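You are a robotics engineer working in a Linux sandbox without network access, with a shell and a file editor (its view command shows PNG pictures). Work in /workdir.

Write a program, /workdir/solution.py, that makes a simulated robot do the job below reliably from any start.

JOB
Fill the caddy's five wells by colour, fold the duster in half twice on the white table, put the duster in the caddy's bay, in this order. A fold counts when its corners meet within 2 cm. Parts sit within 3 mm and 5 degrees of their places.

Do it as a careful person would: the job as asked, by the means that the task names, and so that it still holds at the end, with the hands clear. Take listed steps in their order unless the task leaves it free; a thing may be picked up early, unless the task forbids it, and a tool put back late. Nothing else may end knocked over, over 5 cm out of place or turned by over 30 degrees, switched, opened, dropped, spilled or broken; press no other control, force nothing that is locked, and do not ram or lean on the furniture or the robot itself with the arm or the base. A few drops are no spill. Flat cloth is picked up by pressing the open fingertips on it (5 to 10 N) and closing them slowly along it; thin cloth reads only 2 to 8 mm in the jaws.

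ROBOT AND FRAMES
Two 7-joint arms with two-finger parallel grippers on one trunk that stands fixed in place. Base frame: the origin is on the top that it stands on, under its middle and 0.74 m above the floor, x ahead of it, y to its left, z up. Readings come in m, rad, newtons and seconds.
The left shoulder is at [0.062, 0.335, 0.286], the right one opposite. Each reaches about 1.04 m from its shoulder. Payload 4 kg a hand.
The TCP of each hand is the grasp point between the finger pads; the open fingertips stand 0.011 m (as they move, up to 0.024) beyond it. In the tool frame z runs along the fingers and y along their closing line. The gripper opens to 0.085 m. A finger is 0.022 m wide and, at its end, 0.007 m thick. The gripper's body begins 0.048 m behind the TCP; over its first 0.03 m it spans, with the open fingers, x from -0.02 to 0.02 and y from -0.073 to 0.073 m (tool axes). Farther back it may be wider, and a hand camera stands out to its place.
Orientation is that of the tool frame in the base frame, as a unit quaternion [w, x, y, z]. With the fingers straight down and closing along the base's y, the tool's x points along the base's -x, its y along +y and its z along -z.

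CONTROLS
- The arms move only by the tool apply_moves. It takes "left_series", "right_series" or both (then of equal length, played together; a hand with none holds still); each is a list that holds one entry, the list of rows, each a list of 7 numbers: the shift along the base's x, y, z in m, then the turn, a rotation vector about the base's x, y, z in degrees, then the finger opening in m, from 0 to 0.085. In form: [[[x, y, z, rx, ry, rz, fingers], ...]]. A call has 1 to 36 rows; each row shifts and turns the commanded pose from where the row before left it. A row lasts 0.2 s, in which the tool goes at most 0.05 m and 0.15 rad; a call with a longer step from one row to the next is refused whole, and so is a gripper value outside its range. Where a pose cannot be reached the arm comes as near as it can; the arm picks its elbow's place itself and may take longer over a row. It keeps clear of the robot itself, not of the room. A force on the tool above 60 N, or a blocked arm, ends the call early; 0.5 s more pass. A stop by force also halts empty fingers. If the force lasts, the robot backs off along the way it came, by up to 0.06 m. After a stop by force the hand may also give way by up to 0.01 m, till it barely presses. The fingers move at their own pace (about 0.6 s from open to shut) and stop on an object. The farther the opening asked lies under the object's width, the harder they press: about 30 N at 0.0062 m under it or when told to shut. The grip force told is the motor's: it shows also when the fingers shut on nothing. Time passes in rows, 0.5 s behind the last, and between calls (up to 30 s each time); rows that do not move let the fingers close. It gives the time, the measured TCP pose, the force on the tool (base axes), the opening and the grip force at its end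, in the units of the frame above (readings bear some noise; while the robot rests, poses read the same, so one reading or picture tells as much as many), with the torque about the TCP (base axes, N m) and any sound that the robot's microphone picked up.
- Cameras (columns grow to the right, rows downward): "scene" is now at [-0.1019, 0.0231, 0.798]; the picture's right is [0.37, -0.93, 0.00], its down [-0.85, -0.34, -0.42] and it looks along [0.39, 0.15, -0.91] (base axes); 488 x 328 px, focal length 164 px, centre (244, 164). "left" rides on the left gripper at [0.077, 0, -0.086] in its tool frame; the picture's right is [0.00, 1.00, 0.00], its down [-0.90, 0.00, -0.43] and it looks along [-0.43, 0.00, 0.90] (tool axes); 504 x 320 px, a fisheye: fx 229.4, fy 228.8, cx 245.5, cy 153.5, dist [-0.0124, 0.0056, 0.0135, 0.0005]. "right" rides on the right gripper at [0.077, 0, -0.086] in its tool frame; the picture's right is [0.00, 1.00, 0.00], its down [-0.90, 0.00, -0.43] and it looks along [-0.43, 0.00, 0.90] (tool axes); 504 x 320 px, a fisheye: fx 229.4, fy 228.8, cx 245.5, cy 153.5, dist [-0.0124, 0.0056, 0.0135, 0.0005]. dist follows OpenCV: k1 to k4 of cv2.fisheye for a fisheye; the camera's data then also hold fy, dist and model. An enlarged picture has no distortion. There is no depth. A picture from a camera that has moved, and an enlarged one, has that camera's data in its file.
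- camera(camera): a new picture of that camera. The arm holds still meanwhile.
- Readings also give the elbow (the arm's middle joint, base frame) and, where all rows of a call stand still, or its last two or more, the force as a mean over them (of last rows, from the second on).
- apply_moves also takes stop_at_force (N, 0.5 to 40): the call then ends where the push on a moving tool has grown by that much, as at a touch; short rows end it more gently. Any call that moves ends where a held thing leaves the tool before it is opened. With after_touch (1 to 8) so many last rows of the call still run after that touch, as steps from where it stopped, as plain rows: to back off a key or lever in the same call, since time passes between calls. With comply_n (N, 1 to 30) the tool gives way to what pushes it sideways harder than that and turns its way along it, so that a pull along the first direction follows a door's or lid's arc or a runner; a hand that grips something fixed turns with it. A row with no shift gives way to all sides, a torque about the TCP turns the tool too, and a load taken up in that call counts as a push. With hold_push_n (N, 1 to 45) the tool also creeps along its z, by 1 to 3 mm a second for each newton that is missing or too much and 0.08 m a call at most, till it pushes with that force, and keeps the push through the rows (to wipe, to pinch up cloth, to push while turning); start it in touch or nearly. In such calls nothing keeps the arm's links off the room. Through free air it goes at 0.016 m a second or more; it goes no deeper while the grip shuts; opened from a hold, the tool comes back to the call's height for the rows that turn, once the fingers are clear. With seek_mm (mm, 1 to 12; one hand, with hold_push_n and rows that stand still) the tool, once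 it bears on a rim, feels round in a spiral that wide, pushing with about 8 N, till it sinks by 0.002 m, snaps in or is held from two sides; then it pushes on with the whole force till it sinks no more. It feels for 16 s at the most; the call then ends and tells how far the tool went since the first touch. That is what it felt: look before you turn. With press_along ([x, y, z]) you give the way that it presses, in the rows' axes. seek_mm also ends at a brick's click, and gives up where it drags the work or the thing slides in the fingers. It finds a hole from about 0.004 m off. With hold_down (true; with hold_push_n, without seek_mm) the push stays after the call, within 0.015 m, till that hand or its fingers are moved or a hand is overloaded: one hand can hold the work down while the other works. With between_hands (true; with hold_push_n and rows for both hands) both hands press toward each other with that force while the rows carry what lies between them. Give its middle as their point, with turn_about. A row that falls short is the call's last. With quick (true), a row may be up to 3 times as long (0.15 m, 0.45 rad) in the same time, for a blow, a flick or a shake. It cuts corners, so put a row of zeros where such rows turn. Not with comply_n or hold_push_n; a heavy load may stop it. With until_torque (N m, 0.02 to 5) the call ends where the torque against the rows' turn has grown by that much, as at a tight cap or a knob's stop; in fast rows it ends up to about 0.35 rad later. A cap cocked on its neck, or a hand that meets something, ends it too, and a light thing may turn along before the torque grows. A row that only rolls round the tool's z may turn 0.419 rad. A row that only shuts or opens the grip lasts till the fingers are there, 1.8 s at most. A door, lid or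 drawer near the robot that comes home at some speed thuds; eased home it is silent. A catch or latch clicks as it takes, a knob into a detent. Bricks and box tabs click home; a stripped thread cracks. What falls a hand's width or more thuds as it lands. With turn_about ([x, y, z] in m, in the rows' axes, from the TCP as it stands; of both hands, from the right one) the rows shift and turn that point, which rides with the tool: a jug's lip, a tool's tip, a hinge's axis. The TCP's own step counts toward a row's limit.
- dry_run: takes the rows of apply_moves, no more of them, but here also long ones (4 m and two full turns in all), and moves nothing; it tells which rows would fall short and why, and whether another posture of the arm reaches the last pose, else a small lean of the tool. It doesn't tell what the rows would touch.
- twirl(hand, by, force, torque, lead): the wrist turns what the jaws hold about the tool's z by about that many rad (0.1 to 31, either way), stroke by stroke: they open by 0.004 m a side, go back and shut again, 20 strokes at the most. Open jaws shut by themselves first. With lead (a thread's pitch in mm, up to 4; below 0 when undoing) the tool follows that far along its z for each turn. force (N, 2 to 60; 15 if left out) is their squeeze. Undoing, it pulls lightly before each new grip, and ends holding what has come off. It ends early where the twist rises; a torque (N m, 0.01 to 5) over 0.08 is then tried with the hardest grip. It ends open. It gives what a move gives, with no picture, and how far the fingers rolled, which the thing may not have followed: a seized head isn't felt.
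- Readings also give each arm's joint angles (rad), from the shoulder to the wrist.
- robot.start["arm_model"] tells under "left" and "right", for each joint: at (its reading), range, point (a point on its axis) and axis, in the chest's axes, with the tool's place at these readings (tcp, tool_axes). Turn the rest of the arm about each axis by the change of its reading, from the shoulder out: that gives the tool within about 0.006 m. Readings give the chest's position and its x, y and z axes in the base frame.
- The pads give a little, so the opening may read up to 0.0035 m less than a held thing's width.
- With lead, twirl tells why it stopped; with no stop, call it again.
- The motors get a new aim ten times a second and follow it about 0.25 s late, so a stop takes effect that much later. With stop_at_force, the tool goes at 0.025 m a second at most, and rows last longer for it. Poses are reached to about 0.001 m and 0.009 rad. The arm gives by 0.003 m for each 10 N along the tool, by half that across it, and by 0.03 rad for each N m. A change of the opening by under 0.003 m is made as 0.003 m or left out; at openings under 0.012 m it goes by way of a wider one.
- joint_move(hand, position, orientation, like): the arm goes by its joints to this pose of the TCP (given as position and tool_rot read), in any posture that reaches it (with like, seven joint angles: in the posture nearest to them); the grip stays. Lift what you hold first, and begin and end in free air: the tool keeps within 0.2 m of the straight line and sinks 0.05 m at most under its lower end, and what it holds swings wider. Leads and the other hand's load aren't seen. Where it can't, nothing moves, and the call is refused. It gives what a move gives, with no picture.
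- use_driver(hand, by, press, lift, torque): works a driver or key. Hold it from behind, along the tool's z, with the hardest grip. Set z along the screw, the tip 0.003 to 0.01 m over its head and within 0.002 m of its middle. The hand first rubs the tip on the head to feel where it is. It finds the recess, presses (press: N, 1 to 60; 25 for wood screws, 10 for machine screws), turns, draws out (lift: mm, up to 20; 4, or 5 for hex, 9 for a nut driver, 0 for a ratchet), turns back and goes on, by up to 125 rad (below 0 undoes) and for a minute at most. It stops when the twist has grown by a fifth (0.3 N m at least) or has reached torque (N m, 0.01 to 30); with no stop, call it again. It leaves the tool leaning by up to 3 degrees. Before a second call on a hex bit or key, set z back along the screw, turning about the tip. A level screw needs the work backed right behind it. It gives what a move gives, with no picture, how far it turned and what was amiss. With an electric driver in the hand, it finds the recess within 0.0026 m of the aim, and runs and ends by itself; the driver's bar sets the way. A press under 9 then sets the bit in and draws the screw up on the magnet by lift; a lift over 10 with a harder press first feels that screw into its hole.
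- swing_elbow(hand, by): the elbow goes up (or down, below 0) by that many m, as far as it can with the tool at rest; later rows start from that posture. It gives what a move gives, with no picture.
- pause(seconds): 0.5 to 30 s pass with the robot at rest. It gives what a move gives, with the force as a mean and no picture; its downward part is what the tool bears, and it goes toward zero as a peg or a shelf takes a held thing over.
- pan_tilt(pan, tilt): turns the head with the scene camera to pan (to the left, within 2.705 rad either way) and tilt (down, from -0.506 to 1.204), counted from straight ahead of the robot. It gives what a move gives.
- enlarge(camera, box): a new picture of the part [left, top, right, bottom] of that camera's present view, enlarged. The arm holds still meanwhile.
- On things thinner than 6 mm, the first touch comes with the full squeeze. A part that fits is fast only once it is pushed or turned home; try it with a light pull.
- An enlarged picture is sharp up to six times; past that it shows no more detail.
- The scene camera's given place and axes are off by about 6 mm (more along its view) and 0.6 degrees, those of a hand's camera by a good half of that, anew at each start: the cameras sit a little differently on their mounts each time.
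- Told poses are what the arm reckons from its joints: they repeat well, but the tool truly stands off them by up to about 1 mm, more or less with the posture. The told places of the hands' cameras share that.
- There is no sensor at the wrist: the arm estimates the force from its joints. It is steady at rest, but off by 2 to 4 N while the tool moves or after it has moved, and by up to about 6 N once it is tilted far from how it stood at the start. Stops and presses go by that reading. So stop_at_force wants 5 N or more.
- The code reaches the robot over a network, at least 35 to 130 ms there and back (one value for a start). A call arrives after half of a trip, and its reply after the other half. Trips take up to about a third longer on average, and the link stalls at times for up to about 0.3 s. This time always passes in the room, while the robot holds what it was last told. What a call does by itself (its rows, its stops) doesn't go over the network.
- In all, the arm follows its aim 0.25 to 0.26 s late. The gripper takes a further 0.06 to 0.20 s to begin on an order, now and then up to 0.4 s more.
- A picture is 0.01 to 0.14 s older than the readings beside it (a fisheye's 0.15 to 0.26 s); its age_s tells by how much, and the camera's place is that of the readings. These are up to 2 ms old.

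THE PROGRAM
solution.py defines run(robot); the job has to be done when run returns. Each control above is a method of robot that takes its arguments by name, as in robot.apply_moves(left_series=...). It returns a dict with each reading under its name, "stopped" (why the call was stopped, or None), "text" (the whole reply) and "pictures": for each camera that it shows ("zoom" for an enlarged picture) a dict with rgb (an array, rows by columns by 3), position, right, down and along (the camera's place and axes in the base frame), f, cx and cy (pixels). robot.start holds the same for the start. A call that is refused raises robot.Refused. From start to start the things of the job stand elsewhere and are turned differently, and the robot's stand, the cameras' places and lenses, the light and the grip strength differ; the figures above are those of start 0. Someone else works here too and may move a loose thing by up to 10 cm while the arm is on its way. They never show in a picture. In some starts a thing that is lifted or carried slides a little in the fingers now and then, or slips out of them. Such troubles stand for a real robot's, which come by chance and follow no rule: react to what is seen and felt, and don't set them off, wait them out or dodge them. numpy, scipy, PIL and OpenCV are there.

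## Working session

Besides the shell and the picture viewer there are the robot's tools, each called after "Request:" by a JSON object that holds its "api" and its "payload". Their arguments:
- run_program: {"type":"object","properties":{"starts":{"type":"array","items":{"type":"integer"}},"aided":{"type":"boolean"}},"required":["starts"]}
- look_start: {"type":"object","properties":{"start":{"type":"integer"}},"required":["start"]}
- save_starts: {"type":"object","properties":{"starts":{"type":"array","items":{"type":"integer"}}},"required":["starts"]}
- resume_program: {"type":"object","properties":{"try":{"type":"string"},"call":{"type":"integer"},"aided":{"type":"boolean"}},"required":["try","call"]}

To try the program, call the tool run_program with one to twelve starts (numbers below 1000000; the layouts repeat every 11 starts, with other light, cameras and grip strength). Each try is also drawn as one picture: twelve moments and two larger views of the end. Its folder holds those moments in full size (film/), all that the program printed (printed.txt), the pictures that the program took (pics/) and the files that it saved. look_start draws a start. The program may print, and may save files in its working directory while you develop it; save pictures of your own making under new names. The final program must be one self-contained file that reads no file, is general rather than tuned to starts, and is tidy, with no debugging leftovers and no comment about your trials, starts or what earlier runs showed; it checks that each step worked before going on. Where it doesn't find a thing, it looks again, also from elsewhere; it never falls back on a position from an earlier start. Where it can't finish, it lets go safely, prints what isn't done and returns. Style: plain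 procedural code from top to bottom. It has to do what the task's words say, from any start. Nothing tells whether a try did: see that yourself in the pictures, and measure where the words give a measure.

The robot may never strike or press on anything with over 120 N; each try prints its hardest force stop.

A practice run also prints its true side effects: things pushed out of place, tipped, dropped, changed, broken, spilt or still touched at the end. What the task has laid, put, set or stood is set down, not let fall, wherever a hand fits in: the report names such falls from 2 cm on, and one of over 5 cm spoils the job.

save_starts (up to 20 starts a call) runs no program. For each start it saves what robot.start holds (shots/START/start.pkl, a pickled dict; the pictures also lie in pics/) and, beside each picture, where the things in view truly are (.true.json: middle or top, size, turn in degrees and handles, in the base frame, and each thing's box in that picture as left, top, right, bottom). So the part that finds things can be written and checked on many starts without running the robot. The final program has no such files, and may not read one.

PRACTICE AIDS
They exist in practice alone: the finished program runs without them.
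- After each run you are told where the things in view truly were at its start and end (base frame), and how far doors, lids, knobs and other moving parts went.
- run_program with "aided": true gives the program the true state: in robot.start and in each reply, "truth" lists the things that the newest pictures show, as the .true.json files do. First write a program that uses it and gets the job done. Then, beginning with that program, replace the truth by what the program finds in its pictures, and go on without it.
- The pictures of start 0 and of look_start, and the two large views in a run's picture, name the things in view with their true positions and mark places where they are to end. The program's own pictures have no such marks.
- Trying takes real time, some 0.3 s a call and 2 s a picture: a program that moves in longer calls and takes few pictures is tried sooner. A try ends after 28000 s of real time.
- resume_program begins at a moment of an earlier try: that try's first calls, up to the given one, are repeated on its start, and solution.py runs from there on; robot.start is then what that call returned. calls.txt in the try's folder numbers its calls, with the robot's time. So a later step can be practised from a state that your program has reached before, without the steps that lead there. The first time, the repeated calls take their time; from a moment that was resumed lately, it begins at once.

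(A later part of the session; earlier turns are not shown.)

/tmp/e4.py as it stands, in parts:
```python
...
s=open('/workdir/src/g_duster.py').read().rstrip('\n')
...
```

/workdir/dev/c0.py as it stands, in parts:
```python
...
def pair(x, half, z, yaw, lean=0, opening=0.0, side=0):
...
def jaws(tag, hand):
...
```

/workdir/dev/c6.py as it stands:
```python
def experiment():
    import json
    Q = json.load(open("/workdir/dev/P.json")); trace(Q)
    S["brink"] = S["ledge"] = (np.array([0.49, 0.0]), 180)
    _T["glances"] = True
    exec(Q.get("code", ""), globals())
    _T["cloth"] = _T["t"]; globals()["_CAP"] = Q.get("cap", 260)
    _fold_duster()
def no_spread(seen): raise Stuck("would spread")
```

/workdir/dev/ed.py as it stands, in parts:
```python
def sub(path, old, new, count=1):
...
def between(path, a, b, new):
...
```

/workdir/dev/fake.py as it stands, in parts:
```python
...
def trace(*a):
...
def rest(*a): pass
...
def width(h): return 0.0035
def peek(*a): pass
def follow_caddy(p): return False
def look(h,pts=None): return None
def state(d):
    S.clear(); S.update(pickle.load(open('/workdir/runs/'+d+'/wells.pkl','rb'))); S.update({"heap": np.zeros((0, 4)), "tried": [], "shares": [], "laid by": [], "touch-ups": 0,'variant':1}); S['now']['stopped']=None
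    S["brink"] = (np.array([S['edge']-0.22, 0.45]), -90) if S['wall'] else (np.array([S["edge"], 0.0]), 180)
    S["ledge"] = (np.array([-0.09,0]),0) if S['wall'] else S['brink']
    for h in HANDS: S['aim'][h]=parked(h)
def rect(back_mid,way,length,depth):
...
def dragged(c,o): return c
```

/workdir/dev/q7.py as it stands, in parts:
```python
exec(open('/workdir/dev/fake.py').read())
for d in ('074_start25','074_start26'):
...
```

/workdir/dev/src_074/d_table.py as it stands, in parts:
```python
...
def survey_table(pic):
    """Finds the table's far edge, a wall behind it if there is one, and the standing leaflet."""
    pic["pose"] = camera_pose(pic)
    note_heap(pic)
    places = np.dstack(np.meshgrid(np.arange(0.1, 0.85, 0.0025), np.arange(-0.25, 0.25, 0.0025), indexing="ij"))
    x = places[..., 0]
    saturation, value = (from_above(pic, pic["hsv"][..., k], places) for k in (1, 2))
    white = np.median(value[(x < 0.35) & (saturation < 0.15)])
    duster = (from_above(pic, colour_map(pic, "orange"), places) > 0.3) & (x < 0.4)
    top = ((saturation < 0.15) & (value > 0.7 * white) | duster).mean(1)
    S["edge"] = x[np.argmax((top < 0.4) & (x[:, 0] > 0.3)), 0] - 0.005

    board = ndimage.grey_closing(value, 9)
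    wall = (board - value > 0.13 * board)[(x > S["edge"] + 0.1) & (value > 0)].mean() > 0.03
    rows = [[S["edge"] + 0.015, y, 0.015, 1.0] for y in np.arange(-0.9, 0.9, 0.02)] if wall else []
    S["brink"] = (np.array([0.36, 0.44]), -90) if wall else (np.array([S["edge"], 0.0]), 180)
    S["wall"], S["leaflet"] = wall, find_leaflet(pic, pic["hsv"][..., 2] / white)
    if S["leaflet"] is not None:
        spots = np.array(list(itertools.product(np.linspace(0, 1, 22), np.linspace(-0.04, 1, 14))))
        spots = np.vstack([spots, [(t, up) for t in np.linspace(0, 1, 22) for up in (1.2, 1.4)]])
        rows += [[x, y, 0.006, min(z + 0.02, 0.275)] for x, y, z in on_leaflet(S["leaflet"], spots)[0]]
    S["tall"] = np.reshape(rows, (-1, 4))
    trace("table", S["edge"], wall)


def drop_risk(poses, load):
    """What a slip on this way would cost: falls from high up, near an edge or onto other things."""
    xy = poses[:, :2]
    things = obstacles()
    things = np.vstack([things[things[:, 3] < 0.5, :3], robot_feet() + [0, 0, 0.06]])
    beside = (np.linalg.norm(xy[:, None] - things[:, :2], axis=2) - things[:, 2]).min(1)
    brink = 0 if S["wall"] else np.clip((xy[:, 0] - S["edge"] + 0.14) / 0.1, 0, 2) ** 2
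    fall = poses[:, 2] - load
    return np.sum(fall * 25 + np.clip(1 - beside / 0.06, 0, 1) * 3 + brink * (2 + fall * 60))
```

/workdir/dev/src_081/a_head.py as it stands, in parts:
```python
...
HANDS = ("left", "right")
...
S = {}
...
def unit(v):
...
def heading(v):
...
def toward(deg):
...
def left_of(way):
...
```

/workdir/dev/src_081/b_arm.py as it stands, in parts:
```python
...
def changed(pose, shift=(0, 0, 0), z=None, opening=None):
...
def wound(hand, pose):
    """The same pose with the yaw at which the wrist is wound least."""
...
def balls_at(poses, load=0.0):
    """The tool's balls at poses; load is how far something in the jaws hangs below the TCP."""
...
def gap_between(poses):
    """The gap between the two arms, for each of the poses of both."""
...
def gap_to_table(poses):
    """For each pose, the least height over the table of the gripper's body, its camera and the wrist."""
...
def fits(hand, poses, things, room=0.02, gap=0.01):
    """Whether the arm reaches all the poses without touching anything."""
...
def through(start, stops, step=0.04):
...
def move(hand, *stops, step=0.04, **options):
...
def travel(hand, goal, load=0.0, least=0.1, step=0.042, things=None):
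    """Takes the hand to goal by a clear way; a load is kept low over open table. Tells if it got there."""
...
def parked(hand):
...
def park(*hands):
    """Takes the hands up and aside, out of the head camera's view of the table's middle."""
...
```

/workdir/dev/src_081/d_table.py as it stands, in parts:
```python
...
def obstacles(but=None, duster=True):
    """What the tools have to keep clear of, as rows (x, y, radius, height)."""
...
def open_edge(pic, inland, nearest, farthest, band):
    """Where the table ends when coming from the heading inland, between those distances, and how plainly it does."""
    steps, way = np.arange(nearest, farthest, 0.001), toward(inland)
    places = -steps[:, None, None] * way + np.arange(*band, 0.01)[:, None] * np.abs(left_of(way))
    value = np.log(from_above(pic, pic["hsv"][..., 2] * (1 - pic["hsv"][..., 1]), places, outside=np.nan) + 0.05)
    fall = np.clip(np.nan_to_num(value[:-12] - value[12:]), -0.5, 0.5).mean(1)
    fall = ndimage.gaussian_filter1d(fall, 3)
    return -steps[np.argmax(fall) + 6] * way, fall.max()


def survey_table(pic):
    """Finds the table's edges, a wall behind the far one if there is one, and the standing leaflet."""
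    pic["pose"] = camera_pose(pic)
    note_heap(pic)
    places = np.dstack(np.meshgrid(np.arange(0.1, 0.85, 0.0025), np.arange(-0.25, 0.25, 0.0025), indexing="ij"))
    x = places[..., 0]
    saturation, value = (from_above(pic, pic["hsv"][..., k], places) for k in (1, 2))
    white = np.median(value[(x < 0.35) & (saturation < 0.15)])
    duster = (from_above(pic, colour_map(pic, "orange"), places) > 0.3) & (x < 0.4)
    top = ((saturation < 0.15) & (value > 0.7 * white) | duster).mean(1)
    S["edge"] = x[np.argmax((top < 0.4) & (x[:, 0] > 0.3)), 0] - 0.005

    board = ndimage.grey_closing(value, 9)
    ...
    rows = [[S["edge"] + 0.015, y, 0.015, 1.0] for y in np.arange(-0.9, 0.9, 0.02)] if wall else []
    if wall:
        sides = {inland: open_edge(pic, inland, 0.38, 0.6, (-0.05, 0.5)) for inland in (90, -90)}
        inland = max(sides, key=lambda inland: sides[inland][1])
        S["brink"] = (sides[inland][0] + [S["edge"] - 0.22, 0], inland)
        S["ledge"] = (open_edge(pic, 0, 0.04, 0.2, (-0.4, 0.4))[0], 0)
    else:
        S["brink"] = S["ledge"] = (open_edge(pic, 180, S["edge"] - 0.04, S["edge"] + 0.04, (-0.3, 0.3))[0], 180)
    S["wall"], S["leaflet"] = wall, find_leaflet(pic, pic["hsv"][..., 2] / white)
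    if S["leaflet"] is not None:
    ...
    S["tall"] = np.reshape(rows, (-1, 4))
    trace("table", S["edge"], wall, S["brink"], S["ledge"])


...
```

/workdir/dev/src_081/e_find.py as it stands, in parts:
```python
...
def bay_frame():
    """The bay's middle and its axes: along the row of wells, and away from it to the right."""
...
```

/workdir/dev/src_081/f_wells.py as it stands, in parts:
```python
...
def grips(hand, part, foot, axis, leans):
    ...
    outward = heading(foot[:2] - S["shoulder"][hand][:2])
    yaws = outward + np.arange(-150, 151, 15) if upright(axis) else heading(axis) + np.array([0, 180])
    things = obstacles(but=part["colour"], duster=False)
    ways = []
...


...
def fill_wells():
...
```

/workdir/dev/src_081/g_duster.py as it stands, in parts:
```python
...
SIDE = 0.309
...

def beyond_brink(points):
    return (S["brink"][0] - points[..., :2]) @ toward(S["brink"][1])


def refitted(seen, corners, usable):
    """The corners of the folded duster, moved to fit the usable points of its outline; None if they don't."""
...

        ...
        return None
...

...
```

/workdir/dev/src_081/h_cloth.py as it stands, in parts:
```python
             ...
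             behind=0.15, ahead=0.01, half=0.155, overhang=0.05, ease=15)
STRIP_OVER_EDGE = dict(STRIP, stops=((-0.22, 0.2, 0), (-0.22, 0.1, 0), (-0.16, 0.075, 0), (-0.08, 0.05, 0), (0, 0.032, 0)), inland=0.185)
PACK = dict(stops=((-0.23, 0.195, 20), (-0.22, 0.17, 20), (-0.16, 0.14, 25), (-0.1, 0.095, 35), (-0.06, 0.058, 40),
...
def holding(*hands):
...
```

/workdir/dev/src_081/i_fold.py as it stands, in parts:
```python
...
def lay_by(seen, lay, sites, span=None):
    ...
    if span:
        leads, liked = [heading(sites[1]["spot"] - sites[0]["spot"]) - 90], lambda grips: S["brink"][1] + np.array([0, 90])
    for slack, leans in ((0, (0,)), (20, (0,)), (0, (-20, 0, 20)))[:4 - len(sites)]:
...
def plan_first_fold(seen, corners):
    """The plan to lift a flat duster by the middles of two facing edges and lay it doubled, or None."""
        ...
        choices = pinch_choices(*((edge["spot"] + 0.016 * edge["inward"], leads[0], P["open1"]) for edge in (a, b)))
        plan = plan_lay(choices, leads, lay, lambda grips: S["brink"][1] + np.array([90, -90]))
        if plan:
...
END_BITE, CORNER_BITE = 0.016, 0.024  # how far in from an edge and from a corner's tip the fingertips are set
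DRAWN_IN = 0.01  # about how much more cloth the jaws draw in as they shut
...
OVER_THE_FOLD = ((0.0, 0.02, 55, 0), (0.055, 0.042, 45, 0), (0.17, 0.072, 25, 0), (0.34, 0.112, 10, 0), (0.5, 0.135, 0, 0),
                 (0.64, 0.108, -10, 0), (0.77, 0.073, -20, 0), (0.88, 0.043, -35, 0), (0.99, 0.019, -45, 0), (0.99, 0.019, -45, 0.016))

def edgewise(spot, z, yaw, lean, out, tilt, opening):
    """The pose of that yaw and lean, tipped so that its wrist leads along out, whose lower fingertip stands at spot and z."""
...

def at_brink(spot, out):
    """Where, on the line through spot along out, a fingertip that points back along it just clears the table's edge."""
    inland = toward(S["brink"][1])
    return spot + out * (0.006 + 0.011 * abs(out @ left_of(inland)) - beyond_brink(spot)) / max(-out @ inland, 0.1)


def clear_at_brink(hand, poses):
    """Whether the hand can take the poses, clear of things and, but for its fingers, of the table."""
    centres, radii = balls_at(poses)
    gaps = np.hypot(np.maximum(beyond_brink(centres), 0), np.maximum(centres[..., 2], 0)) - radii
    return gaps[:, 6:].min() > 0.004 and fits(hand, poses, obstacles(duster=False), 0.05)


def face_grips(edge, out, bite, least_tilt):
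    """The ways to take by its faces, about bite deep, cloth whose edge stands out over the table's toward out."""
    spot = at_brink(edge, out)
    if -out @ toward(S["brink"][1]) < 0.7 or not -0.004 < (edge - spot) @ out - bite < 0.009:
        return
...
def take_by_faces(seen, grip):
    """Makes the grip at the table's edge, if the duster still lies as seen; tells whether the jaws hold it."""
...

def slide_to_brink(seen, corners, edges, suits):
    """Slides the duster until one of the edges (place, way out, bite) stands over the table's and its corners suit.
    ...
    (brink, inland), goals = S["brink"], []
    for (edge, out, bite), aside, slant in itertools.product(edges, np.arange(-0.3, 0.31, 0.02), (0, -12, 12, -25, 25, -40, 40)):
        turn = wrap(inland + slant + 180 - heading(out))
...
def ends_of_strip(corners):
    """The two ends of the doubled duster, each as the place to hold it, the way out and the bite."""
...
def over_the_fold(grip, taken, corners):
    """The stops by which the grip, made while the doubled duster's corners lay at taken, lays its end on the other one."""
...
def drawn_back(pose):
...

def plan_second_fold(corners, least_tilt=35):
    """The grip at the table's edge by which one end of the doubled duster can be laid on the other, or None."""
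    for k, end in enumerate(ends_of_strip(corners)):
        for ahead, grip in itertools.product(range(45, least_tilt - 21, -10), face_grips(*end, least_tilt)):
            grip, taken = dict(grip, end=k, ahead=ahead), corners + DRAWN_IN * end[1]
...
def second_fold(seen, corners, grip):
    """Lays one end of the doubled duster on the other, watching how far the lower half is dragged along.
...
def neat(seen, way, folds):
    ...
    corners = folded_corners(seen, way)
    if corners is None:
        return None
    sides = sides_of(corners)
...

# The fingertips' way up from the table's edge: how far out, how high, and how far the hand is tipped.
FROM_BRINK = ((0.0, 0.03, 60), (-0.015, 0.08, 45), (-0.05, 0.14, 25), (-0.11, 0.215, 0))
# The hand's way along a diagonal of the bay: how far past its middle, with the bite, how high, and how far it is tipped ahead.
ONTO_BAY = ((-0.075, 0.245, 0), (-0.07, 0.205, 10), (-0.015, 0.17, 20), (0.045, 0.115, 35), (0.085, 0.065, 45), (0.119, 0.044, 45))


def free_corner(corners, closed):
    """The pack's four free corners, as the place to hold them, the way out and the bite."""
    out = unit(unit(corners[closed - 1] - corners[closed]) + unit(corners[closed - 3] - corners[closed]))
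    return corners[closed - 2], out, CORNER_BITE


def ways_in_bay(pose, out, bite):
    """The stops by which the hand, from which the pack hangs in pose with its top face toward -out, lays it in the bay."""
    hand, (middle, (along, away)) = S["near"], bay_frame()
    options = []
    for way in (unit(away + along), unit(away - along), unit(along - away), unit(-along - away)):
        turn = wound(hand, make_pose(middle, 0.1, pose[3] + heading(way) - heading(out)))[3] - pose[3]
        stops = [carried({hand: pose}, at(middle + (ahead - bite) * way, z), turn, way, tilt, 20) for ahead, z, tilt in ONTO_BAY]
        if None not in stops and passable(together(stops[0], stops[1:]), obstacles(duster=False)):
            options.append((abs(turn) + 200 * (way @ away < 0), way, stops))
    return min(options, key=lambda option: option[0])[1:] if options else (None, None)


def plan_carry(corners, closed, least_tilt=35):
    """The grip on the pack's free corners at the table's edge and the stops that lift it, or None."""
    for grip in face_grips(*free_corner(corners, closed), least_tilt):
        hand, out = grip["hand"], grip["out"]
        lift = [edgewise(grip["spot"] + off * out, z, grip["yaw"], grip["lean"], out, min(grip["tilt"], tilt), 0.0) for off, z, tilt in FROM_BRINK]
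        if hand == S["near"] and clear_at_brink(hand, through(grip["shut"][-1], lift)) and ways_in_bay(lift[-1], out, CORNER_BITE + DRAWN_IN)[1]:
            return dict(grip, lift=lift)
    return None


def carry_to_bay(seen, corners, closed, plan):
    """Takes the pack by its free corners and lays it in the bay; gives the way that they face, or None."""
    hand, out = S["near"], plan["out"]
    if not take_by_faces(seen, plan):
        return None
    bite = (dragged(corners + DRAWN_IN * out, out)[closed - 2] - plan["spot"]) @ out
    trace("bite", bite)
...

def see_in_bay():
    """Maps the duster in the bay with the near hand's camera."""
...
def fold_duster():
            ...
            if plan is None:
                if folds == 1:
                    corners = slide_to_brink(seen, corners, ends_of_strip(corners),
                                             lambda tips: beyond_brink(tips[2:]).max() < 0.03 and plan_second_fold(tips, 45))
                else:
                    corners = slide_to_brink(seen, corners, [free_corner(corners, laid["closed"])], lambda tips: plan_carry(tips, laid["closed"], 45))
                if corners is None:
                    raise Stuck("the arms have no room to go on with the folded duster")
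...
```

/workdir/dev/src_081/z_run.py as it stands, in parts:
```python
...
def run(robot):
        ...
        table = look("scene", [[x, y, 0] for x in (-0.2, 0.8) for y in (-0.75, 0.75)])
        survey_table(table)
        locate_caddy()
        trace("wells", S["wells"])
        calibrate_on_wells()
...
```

```bash
cd /workdir; cat > /tmp/e7.py <<'EOF'
exec(open('/workdir/dev/ed.py').read())
D='d_table.py'
between(D,'''    if wall:
        sides =''','    S["wall"], S["leaflet"]','')
sub(D,'''    trace("table", S["edge"], wall, S["brink"], S["ledge"])
''','''    trace("table", S["edge"], wall)


def find_open_edges(pic):
    """Notes the table's open edges, as a place and the heading inland: the far one, if no wall stands there, and the far hand's."""
    inland = 90 if S["near"] == "left" else -90
    S["edges"] = [(open_edge(pic, inland, 0.36, 0.6, (0.27, S["edge"] - 0.02)) + [S["edge"] - 0.22, 0], inland)]
    if not S["wall"]:
        S["edges"].insert(0, (open_edge(pic, 180, S["edge"] - 0.04, S["edge"] + 0.04, (-0.3, 0.3)), 180))
    trace("edges", S["edges"])


def beyond_edges(points):
    return np.max([(spot - points[..., :2]) @ toward(inland) for spot, inland in S["edges"]], axis=0)
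''')
sub(D,'''between those distances, and how plainly it does."""''','''between those distances."""''')
sub(D,'return -steps[np.argmax(fall) + 6] * way, fall.max()','return -steps[np.argmax(fall) + 6] * way')
sub(D,"Finds the table's edges, a wall behind the far one if","Finds the table's far edge, a wall behind it if")
sub(Z,'''        survey_table(table)
        fill_wells()''','''        survey_table(table)
        find_open_edges(table)
        fill_wells()''')
between(G,'def beyond_brink','def refitted','')
sub(G,'beyond_brink(points)','beyond_edges(points)')
sub(H,'S["brink"]','S["edges"][0]')
sub(I,'S["brink"][1] + np.array([0, 90])','S["edges"][0][1] + np.array([0, 90])')
sub(I,'S["brink"][1] + np.array([90, -90])','[0, 180]')
between(I,'def at_brink','def face_grips','''def at_brink(spot, out):
    """Where, on the line through spot along out, a fingertip that points back along it just clears the table's edge."""
    brink, inland = min(S["edges"], key=lambda edge: out @ toward(edge[1]))
    room = 0.006 + 0.011 * abs(out @ toward(inland + 90)) - (brink - spot) @ toward(inland)
    return spot + out * room / max(-out @ toward(inland), 0.1)


def clear_at_brink(hand, poses):
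    """Whether the hand can take the poses, clear of things and, but for its fingers, of the table."""
    centres, radii = balls_at(poses)
    gaps = np.hypot(np.maximum(beyond_edges(centres), 0), np.maximum(centres[..., 2], 0)) - radii
    return gaps[:, 6:].min() > 0.004 and fits(hand, poses, obstacles(duster=False), 0.05)


''')
sub(I,'''if -out @ toward(S["brink"][1]) < 0.7 or not''','''if beyond_edges(spot + 0.01 * out) - beyond_edges(spot) < 0.007 or not''')
between(I,'def slide_to_brink','    for (edge, out, bite), aside','''def slide_to_brink(seen, corners, table_edge, edges, suits):
    """Slides the duster until one of its edges (place, way out, bite) stands over the table's and its corners suit.

    Gives where its corners then ought to be, or None if there is no way.
    """
    (brink, inland), goals = table_edge, []
''')
sub(I,'np.arange(-0.3, 0.31, 0.02), (0, -12, 12, -25, 25, -40, 40))','np.arange(-0.2, 0.21, 0.01), (0, -12, 12, -25, 25))')
sub(I,'''def plan_second_fold(corners, least_tilt=35):''','''def plan_second_fold(corners, least_tilt=45):''')
sub(I,'range(45, least_tilt - 21, -10)','range(55, least_tilt - 11, -10)')
sub(I,'(0.77, 0.073, -20, 0), (0.88, 0.043, -35, 0), (0.99, 0.019, -45, 0), (0.99, 0.019, -45, 0.016)','(0.77, 0.073, -30, 0), (0.88, 0.046, -45, 0), (1.0, 0.02, -55, 0), (1.0, 0.02, -55, 0.016)')
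sub(I,'(0.64, 0.108, -10, 0)','(0.64, 0.108, -15, 0)')
between(I,"# The fingertips' way up from the table's edge",'def see_in_bay','''# The fingertips' way up from the table's edge: how far out, how high, and how far the hand is tipped.
FROM_BRINK = ((0.0, 0.03, 55), (-0.015, 0.08, 45), (-0.05, 0.14, 25), (-0.11, 0.215, 0))
# Their way along a diagonal of the bay: how far the held corners are past its middle, how high, and how far the hand is tipped ahead.
ONTO_BAY = ((-0.075, 0.221, 0), (-0.074, 0.181, 10), (-0.023, 0.147, 20), (0.031, 0.095, 35), (0.068, 0.048, 45), (0.102, 0.027, 45))
BESIDE = 0.052  # how far beside the free corners the far hand holds the pack to pass it on


def holds_on_pack(corners, closed):
    """Where the pack is held (place, way out, bite): at its free corners, or beside them where only the far hand reaches an edge."""
    tip, sides = corners[closed - 2], [unit(corners[closed - 2] - corners[closed - k]) for k in (1, 3)]
    if len(S["edges"]) > 1:
        return [(tip, unit(sum(sides)), CORNER_BITE)]
    return [(tip - BESIDE * along, out, END_BITE) for along, out in (sides, sides[::-1])]


def way_into_bay(pose, bite):
    """The way and the stops by which the near hand, from which the pack hangs in pose, lays it in the bay; None if there is none."""
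    hand, (middle, (along, away)) = S["near"], bay_frame()
    options = []
    for way, turn, most in itertools.product((unit(away + along), unit(away - along), unit(along - away), unit(-along - away)), (90, -90), (45, 35)):
        yaw = wound(hand, edgewise(middle, 0.1, heading(way) + turn, pose[4], way, 0, 0))[3]
        stops = [edgewise(middle + (ahead - bite) * way, z, yaw, pose[4], way, min(tilt, most), 0.0) for ahead, z, tilt in ONTO_BAY]
        poses = through(stops[0], stops[1:] + [drawn_back(stops[-1])])
        if fits(hand, np.vstack([stops[0], poses]), obstacles(duster=False), 0.04, 0.005) and gap_to_table(poses).min() > 0.01:
            options.append((abs(yaw - pose[3]) + 300 * (way @ away < 0) - 10 * most, way, stops))
    return min(options, key=lambda option: option[0])[1:] if options else None


def passing_on(grip, tip):
    """The poses in which the far hand offers the pack, its free corners up, and the near hand takes them; None if there are none."""
    far, near, out = grip["hand"], S["near"], grip["out"]
    bite, aside = (tip - grip["spot"]) @ out, (tip - grip["spot"]) @ left_of(out)
    beside, things = np.sign(aside) * left_of(out), obstacles(duster=False)
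    facing = 90 if near == "left" else -90
    for lean, place, off in itertools.product((15, 30, 45), ((0.33, 0.0), (0.38, 0.0), (0.28, 0.0)), (0, 30, -30)):
        offer = wound(far, edgewise(place, 0.24, grip["yaw"] + facing + off - heading(beside),
                                    grip["lean"] - 45 * np.sign(toward(grip["yaw"]) @ beside), out, 0, 0))
        shift = np.array([abs(aside) - bite, abs(aside) + bite]) / np.sqrt(2)
        take = wound(near, edgewise(place + shift[0] * toward(facing + off), 0.24 + shift[1] - CORNER_BITE - DRAWN_IN, facing + off, lean, out, 0, 0))
        both = {far: np.array([offer, offer, drawn_back(offer)]), near: np.array([drawn_back(drawn_back(take)), take, take])}
        if (all(fits(hand, poses, things, 0.06) for hand, poses in both.items()) and gap_between(both).min() > 0.004
                and way_into_bay(take, CORNER_BITE + DRAWN_IN)):
            return offer, take
    return None


def plan_carry(corners, closed, least_tilt=35):
    """The grip at the table's edge by which the pack can be taken to the bay, with the stops that lift it; or None."""
    for hold in holds_on_pack(corners, closed):
        for grip in face_grips(*hold, least_tilt):
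            hand, out = grip["hand"], grip["out"]
            lift = [edgewise(grip["spot"] + off * out, z, grip["yaw"], grip["lean"], out, min(grip["tilt"], tilt), 0.0) for off, z, tilt in FROM_BRINK]
            if (hand == S["near"]) == (len(S["edges"]) > 1) and clear_at_brink(hand, through(grip["shut"][-1], lift)):
                if way_into_bay(lift[-1], hold[2] + DRAWN_IN) if hand == S["near"] else passing_on(grip, corners[closed - 2] + DRAWN_IN * out):
                    return dict(grip, lift=lift)
    return None


def carry_pack(hand, goal):
    """Takes the hanging pack to goal, well over the things on the table; tells whether it got there in the jaws."""
    things = obstacles(duster=False)
    things[:, 2] += 0.07 * (things[:, 3] < 0.5)
    arrived = holding(hand) and travel(hand, goal, load=0.215, least=0.24, step=0.025, things=things)
    rest()
    return arrived and holding(hand)


def pass_on(grip, tip):
    """Passes the pack from the far hand to the near one; tells whether that holds it."""
    far, near, poses = grip["hand"], S["near"], passing_on(grip, tip)
    trace("pass", poses)
    if not (poses and carry_pack(far, poses[0])):
        return False
    take = changed(poses[1], opening=0.07)
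    if not (travel(near, drawn_back(drawn_back(take)), least=0.3) and move(near, take, step=0.015) and holding(far)):
        return False
    peek("offered", "scene", near)
    move(near, *[changed(take, opening=opening) for opening in (0.05, 0.03, 0.015, 0)])
    rest(1.0)
    trace("passed", width(near))
    if not holding(near):
        move(near, take, drawn_back(drawn_back(take)), step=0.015)
        return False
    opened = changed(S["aim"][far], opening=0.03)
    move(far, opened, opened, opened, drawn_back(drawn_back(opened)), step=0.015)
    peek("passed", "scene")
    park(far)
    return True


def carry_to_bay(seen, corners, closed, grip):
    """Takes the pack by its free corners and lays it in the bay; gives the way that they face, or None."""
    hand, out = S["near"], grip["out"]
    if not take_by_faces(seen, grip):
        return None
    tip = dragged(corners + DRAWN_IN * out, out)[closed - 2]
    bite = (tip - grip["spot"]) @ out if grip["hand"] == hand else CORNER_BITE + DRAWN_IN
    trace("bite", bite)
    if not (move(grip["hand"], *grip["lift"], step=0.015) and (grip["hand"] == hand or pass_on(grip, tip))):
        return None
    for _ in range(3):
        before, (way, stops) = bay_frame()[0], way_into_bay(S["aim"][hand], bite) or (None, None)
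        if not (stops and carry_pack(hand, stops[0])):
            return None
        trace("over the bay", way, width(hand), stops[-1])
        if not follow_caddy(look(hand)) or np.linalg.norm(bay_frame()[0] - before) < 0.005:
            break
    if not (move(hand, *stops[1:], step=0.015) and holding(hand)):
        return None
    peek("laid", hand)
    opened = changed(stops[-1], opening=0.022)
    off = drawn_back(opened)
    move(hand, opened, opened, opened, off, changed(off, z=0.13), step=0.015)
    return {"way": way}


''')
between(I,'''                if folds == 1:
                    corners = slide_to_brink''','                if corners is None:\n                    raise','''                if folds == 1:
                    corners = slide_to_brink(seen, corners, S["edges"][-1], ends_of_strip(corners), lambda tips: plan_second_fold(tips, 55))
                else:
                    corners = slide_to_brink(seen, corners, S["edges"][0], holds_on_pack(corners, laid["closed"]),
                                             lambda tips: plan_carry(tips, laid["closed"], 45))
''')
sub(H,'(0, 0.032, 0)), inland=0.185)','(0, 0.032, 0)), inland=0.185, ease=50)')
sub('/workdir/dev/c6.py','S["brink"] = S["ledge"] = (np.array([0.49, 0.0]), 180)','if "edges" not in S: S["edges"] = [(np.array([0.49, 0.0]), 180), (np.array([0.27, -0.45]), 90)]')
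between('/workdir/dev/fake.py','    S["brink"] =','    for h in HANDS','''    S["edges"] = [(np.array([S['edge']-0.22, 0.45]), -90)] if S['wall'] else [(np.array([S["edge"], 0.0]), 180), (np.array([S['edge']-0.22, -0.5 if S['edge']<0.46 else -0.4]), 90)]
''')
EOF
python3 /tmp/e7.py; cat > dev/q6.py <<'EOF'
exec(open('/workdir/dev/fake.py').read())
def creases_of(seen,tips):
    m=[{"spot":(a+b)/2,"inward":left_of(unit(b-a))} for a,b in zip(tips,np.roll(tips,-1,axis=0))]
    return sorted(zip(m,m[2:]),key=lambda pair: abs(pair[0]["inward"][0]))
for d in sys.argv[1:]:
    state(d); print(d,S['edge'],S['wall'],bay_frame()[0])
    way=toward(S['edges'][0][1]); t0=time.time()
    sheet=rect(S['edges'][0][0]+0.335*way,way,SIDE,SIDE)
    plan=plan_first_fold(None,[{'tip':t} for t in sheet]); print(' fold1',plan and len(plan['stops']),round(time.time()-t0,1)); t0=time.time()
    if not plan: continue
    print([{h[0]:p[3:6].round().tolist() for h,p in s.items()} for s in plan['stops'][1::2]])
    mid=np.mean([p[:2] for p in plan['stops'][-1].values()],axis=0)
    strip=rect(mid+0.01*plan['way'],plan['way'],SIDE,SIDE/2)
    strip=slide_to_brink(None, strip, S['edges'][-1], ends_of_strip(strip), lambda tips: plan_second_fold(tips, 55)); print(' slide',strip is not None,round(time.time()-t0,1)); t0=time.time()
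    if strip is None: continue
    park(*HANDS)
    plan=plan_second_fold(strip); print(' fold2',plan['hand'],[p.round(3).tolist() for p in over_the_fold(plan,strip,strip)[::4]],round(time.time()-t0,1)); t0=time.time()
    done=second_fold(None,strip,plan); park(*HANDS)
    pack=rect(strip.mean(0),done['way'],SIDE/2,SIDE/2)
    for closed in (0,1):
        for h in HANDS: S['aim'][h]=parked(h)
        tips=slide_to_brink(None, pack, S['edges'][0], holds_on_pack(pack, closed), lambda tips: plan_carry(tips, closed, 45)); print(' slide',tips is not None,round(time.time()-t0,1)); t0=time.time()
        if tips is None: continue
        plan=plan_carry(tips,closed); print(plan['reach'][-1],plan['lift'][-1]); park(*HANDS)
        print(carry_to_bay(None,tips,closed,plan),round(time.time()-t0,1))
EOF
./build.sh dev/resume.py dev/c6.py; timeout 500 python3 dev/q6.py 074_start25 074_start26 072_start13 072_start19 2>&1 | cut -c1-250
```

```text
2861 solution.py
074_start25 0.43750000000000033 False [0.27  0.527]
    plan 0.07167164338124014 0.0 [-1. -0.] [ 0.253 -0.   ] {'right': array([90., 10.,  0.]), 'left': array([-90.,  10.,   0.])}
    plan 0.11198552658565622 -90.0 [-1. -0.] [ 0.253 -0.   ] {'left': array([-0.,  0.,  0.]), 'right': array([-0.,  0.,  0.])}
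 fold1 6 0.2
[{'l': [-90.0, 10.0, 0.0], 'r': [90.0, 10.0, 0.0]}, {'l': [-90.0, 10.0, 0.0], 'r': [90.0, 10.0, 0.0]}, {'l': [-90.0, 10.0, 0.0], 'r': [90.0, 10.0, 0.0]}]
    slide right [ 0.32 -0.  ] [ 0.365 -0.367] 0.0
 slide True 0.4
 fold2 right [[0.378, -0.526, 0.035, 0.0, 0.0, 55.0, 0.0], [0.378, -0.367, 0.165, 0.0, 0.0, 0.0, 0.0], [0.378, -0.209, 0.035, 0.0, 0.0, -55.0, 0.0]] 0.1
    second right [ 0.378 -0.506] [ 0. -1.] 55 0 55
    taken 0.0035
    slide right [ 0.365 -0.29 ] [ 0.371 -0.231] -20.0
 slide True 0.5
[  0.435  -0.198   0.042 -52.62   -8.537 -55.928   0.08 ] [  0.346  -0.236   0.238 -65.    -15.      0.      0.   ]
    taken 0.0035
    bite 0.033999999999951944
    over the bay [0.706 0.708] 0.0035 [  0.326   0.591   0.043 -34.22  -10.545 -45.993   0.   ]
{'way': array([0.706, 0.708])} 0.6
    slide right [ 0.365 -0.29 ] [ 0.371 -0.231] -110.0
 slide True 1.0
[  0.435  -0.198   0.042 -52.62   -8.537 -55.928   0.08 ] [  0.346  -0.236   0.238 -65.    -15.      0.      0.   ]
    taken 0.0035
    bite 0.03399999999995188
    over the bay [0.706 0.708] 0.0035 [  0.326   0.591   0.043 -34.22  -10.545 -45.993   0.   ]
{'way': array([0.706, 0.708])} 0.5
074_start26 0.4900000000000003 False [0.321 0.581]
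    plan 0.07050139011871212 0.0 [-1. -0.] [ 0.305 -0.   ] {'right': array([90.,  0.,  0.]), 'left': array([-90.,   0.,   0.])}
    plan 0.11028073687358006 -90.0 [-1. -0.] [ 0.305 -0.   ] {'left': array([0., 0., 0.]), 'right': array([0., 0., 0.])}
 fold1 6 0.1
[{'l': [-90.0, 0.0, 0.0], 'r': [90.0, 0.0, 0.0]}, {'l': [-90.0, 0.0, 0.0], 'r': [90.0, 0.0, 0.0]}, {'l': [-90.0, 0.0, 0.0], 'r': [90.0, 0.0, 0.0]}]
    slide right [ 0.372 -0.   ] [ 0.368 -0.267] 0.0
 slide True 0.1
 fold2 right [[0.38, -0.426, 0.035, 0.0, 0.0, 55.0, 0.0], [0.38, -0.267, 0.165, 0.0, 0.0, 0.0, 0.0], [0.38, -0.109, 0.035, 0.0, 0.0, -55.0, 0.0]] 0.1
    second right [ 0.38  -0.406] [ 0. -1.] 55 0 55
    taken 0.0035
    slide right [ 0.368 -0.19 ] [ 0.423 -0.191] -20.0
 slide True 0.9
[  0.481  -0.16    0.039 -54.271 -10.545 -45.993   0.08 ] [  0.398  -0.196   0.238 -65.    -15.      0.      0.   ]
    taken 0.0035
    bite 0.03399999999995196
    over the bay [ 0.703 -0.711] 0.0035 [  0.376   0.516   0.043  33.962 -10.545  45.993   0.   ]
{'way': array([ 0.703, -0.711])} 0.5
    slide right [ 0.368 -0.19 ] [ 0.423 -0.191] -110.0
 slide True 1.4
[  0.481  -0.16    0.039 -54.271 -10.545 -45.993   0.08 ] [  0.398  -0.196   0.238 -65.    -15.      0.      0.   ]
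    taken 0.0035
    bite 0.03399999999995196
    over the bay [ 0.703 -0.711] 0.0035 [  0.376   0.516   0.043  33.962 -10.545  45.993   0.   ]
{'way': array([ 0.703, -0.711])} 0.5
072_start13 0.6100000000000004 True [ 0.076 -0.571]
    plan 0.5687158271245576 -90.0 [ 0. -1.] [0.36  0.265] {'right': array([90.,  0.,  0.]), 'left': array([90.,  0.,  0.])}
    no plan 0 0
    plan 0.10535843844722592 0.0 [-1. -0.] [0.332 0.09 ] {'right': array([90.,  0.,  0.]), 'left': array([90.,  0.,  0.])}
    no plan 0 0
 fold1 7 1.1
[{'l': [90.0, 0.0, 0.0], 'r': [90.0, 0.0, 0.0]}, {'l': [90.0, 0.0, 0.0], 'r': [90.0, 0.0, 0.0]}, {'l': [90.0, 0.0, 0.0], 'r': [90.0, 0.0, 0.0]}]
    slide left [0.399 0.088] [0.398 0.317] 0.0
 slide True 0.1
 fold2 left [[0.404, 0.475, 0.034, 12.38, -8.537, -55.928, 0.0], [0.404, 0.317, 0.164, 0.0, -15.0, 0.0, 0.0], [0.404, 0.16, 0.034, -12.38, -8.537, 55.928, 0.0]] 0.1
    second left [0.41  0.456] [-0.  1.] 55 -15 55
    taken 0.0035
    slide left [0.398 0.24 ] [0.395 0.395] -90.0
 slide True 0.1
[  0.37    0.443   0.042  -0.      0.    -55.      0.08 ] [ 0.37   0.346  0.239 -0.     0.     0.     0.   ]
    taken 0.0035
    bite 0.034
    pass (array([ 0.33 ,  0.017,  0.257, 90.   , 45.   ,  0.   ,  0.   ]), array([  0.33 ,  -0.025,   0.284, -90.   ,  15.   ,   0.   ,   0.   ]))
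    passed 0.0035
    over the bay [-0.712 -0.702] 0.0035 [  0.021  -0.635   0.043 -34.686  10.545  45.993   0.   ]
{'way': array([-0.712, -0.702])} 1.0
    slide left [0.398 0.24 ] [0.395 0.395] 90.0
 slide True 1.1
[  0.42    0.443   0.042   0.      0.    -55.      0.08 ] [0.42  0.346 0.239 0.    0.    0.    0.   ]
    taken 0.0035
    bite 0.034
    pass (array([  0.33 ,   0.017,   0.257, -90.   , -45.   ,  -0.   ,   0.   ]), array([  0.33 ,  -0.025,   0.284, -90.   ,  15.   ,   0.   ,   0.   ]))
    passed 0.0035
    over the bay [-0.712 -0.702] 0.0035 [  0.021  -0.635   0.043 -34.686  10.545  45.993   0.   ]
{'way': array([-0.712, -0.702])} 1.2
072_start19 0.6050000000000004 True [ 0.078 -0.577]
    plan 0.5693105288614919 -90.0 [ 0. -1.] [0.355 0.265] {'right': array([90.,  0.,  0.]), 'left': array([90.,  0.,  0.])}
    no plan 0 0
    plan 0.017301653238380718 0.0 [-1. -0.] [ 0.332 -0.   ] {'right': array([90.,  0.,  0.]), 'left': array([90.,  0.,  0.])}
    no plan 0 0
 fold1 7 1.3
[{'l': [90.0, 0.0, 0.0], 'r': [90.0, 0.0, 0.0]}, {'l': [90.0, 0.0, 0.0], 'r': [90.0, 0.0, 0.0]}, {'l': [90.0, 0.0, 0.0], 'r': [90.0, 0.0, 0.0]}]
    slide left [0.399 0.   ] [0.403 0.317] 0.0
 slide True 0.1
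 fold2 left [[0.415, 0.476, 0.035, 0.0, 0.0, -55.0, 0.0], [0.415, 0.317, 0.165, 0.0, 0.0, 0.0, 0.0], [0.415, 0.159, 0.035, 0.0, 0.0, 55.0, 0.0]] 0.1
    second left [0.415 0.456] [0. 1.] 55 0 55
    taken 0.0035
    slide left [0.403 0.24 ] [0.4   0.395] -90.0
 slide True 0.1
[  0.375   0.443   0.042   0.      0.    -55.      0.08 ] [0.375 0.346 0.239 0.    0.    0.    0.   ]
    taken 0.0035
    bite 0.034
    pass (array([ 0.33 ,  0.017,  0.257, 90.   , 45.   ,  0.   ,  0.   ]), array([  0.33 ,  -0.025,   0.284, -90.   ,  15.   ,   0.   ,   0.   ]))
    passed 0.0035
    over the bay [-0.709 -0.706] 0.0035 [  0.022  -0.641   0.043 -34.388  10.545  45.993   0.   ]
{'way': array([-0.709, -0.706])} 0.9
    slide left [0.403 0.24 ] [0.4   0.395] 90.0
 slide True 1.0
[  0.425   0.443   0.042   0.      0.    -55.      0.08 ] [0.425 0.346 0.239 0.    0.    0.    0.   ]
    taken 0.0035
    bite 0.034
    pass (array([  0.33 ,   0.017,   0.257, -90.   , -45.   ,  -0.   ,   0.   ]), array([  0.33 ,  -0.025,   0.284, -90.   ,  15.   ,   0.   ,   0.   ]))
    passed 0.0035
    over the bay [-0.709 -0.706] 0.0035 [  0.022  -0.641   0.043 -34.388  10.545  45.993   0.   ]
{'way': array([-0.709, -0.706])} 1.0
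```

```bash
cd /workdir && wc -l src/*.py dev/hook.py && cat build.sh && cat dev/P.json && cat dev/states.txt
```

```text
    55 src/a_head.py
   415 src/b_arm.py
   161 src/c_see.py
   129 src/d_table.py
   299 src/e_find.py
   433 src/f_wells.py
   252 src/g_duster.py
   387 src/h_cloth.py
   540 src/i_fold.py
    47 src/z_run.py
    88 dev/hook.py
  2806 total
#!/bin/bash
cd /workdir; cat src/*.py $@ dev/hook.py > solution.py; python3 -m py_compile solution.py && wc -l solution.py
{"cap": 260, "code": "spread=no_spread"}
074_start26/at387.pkl
```

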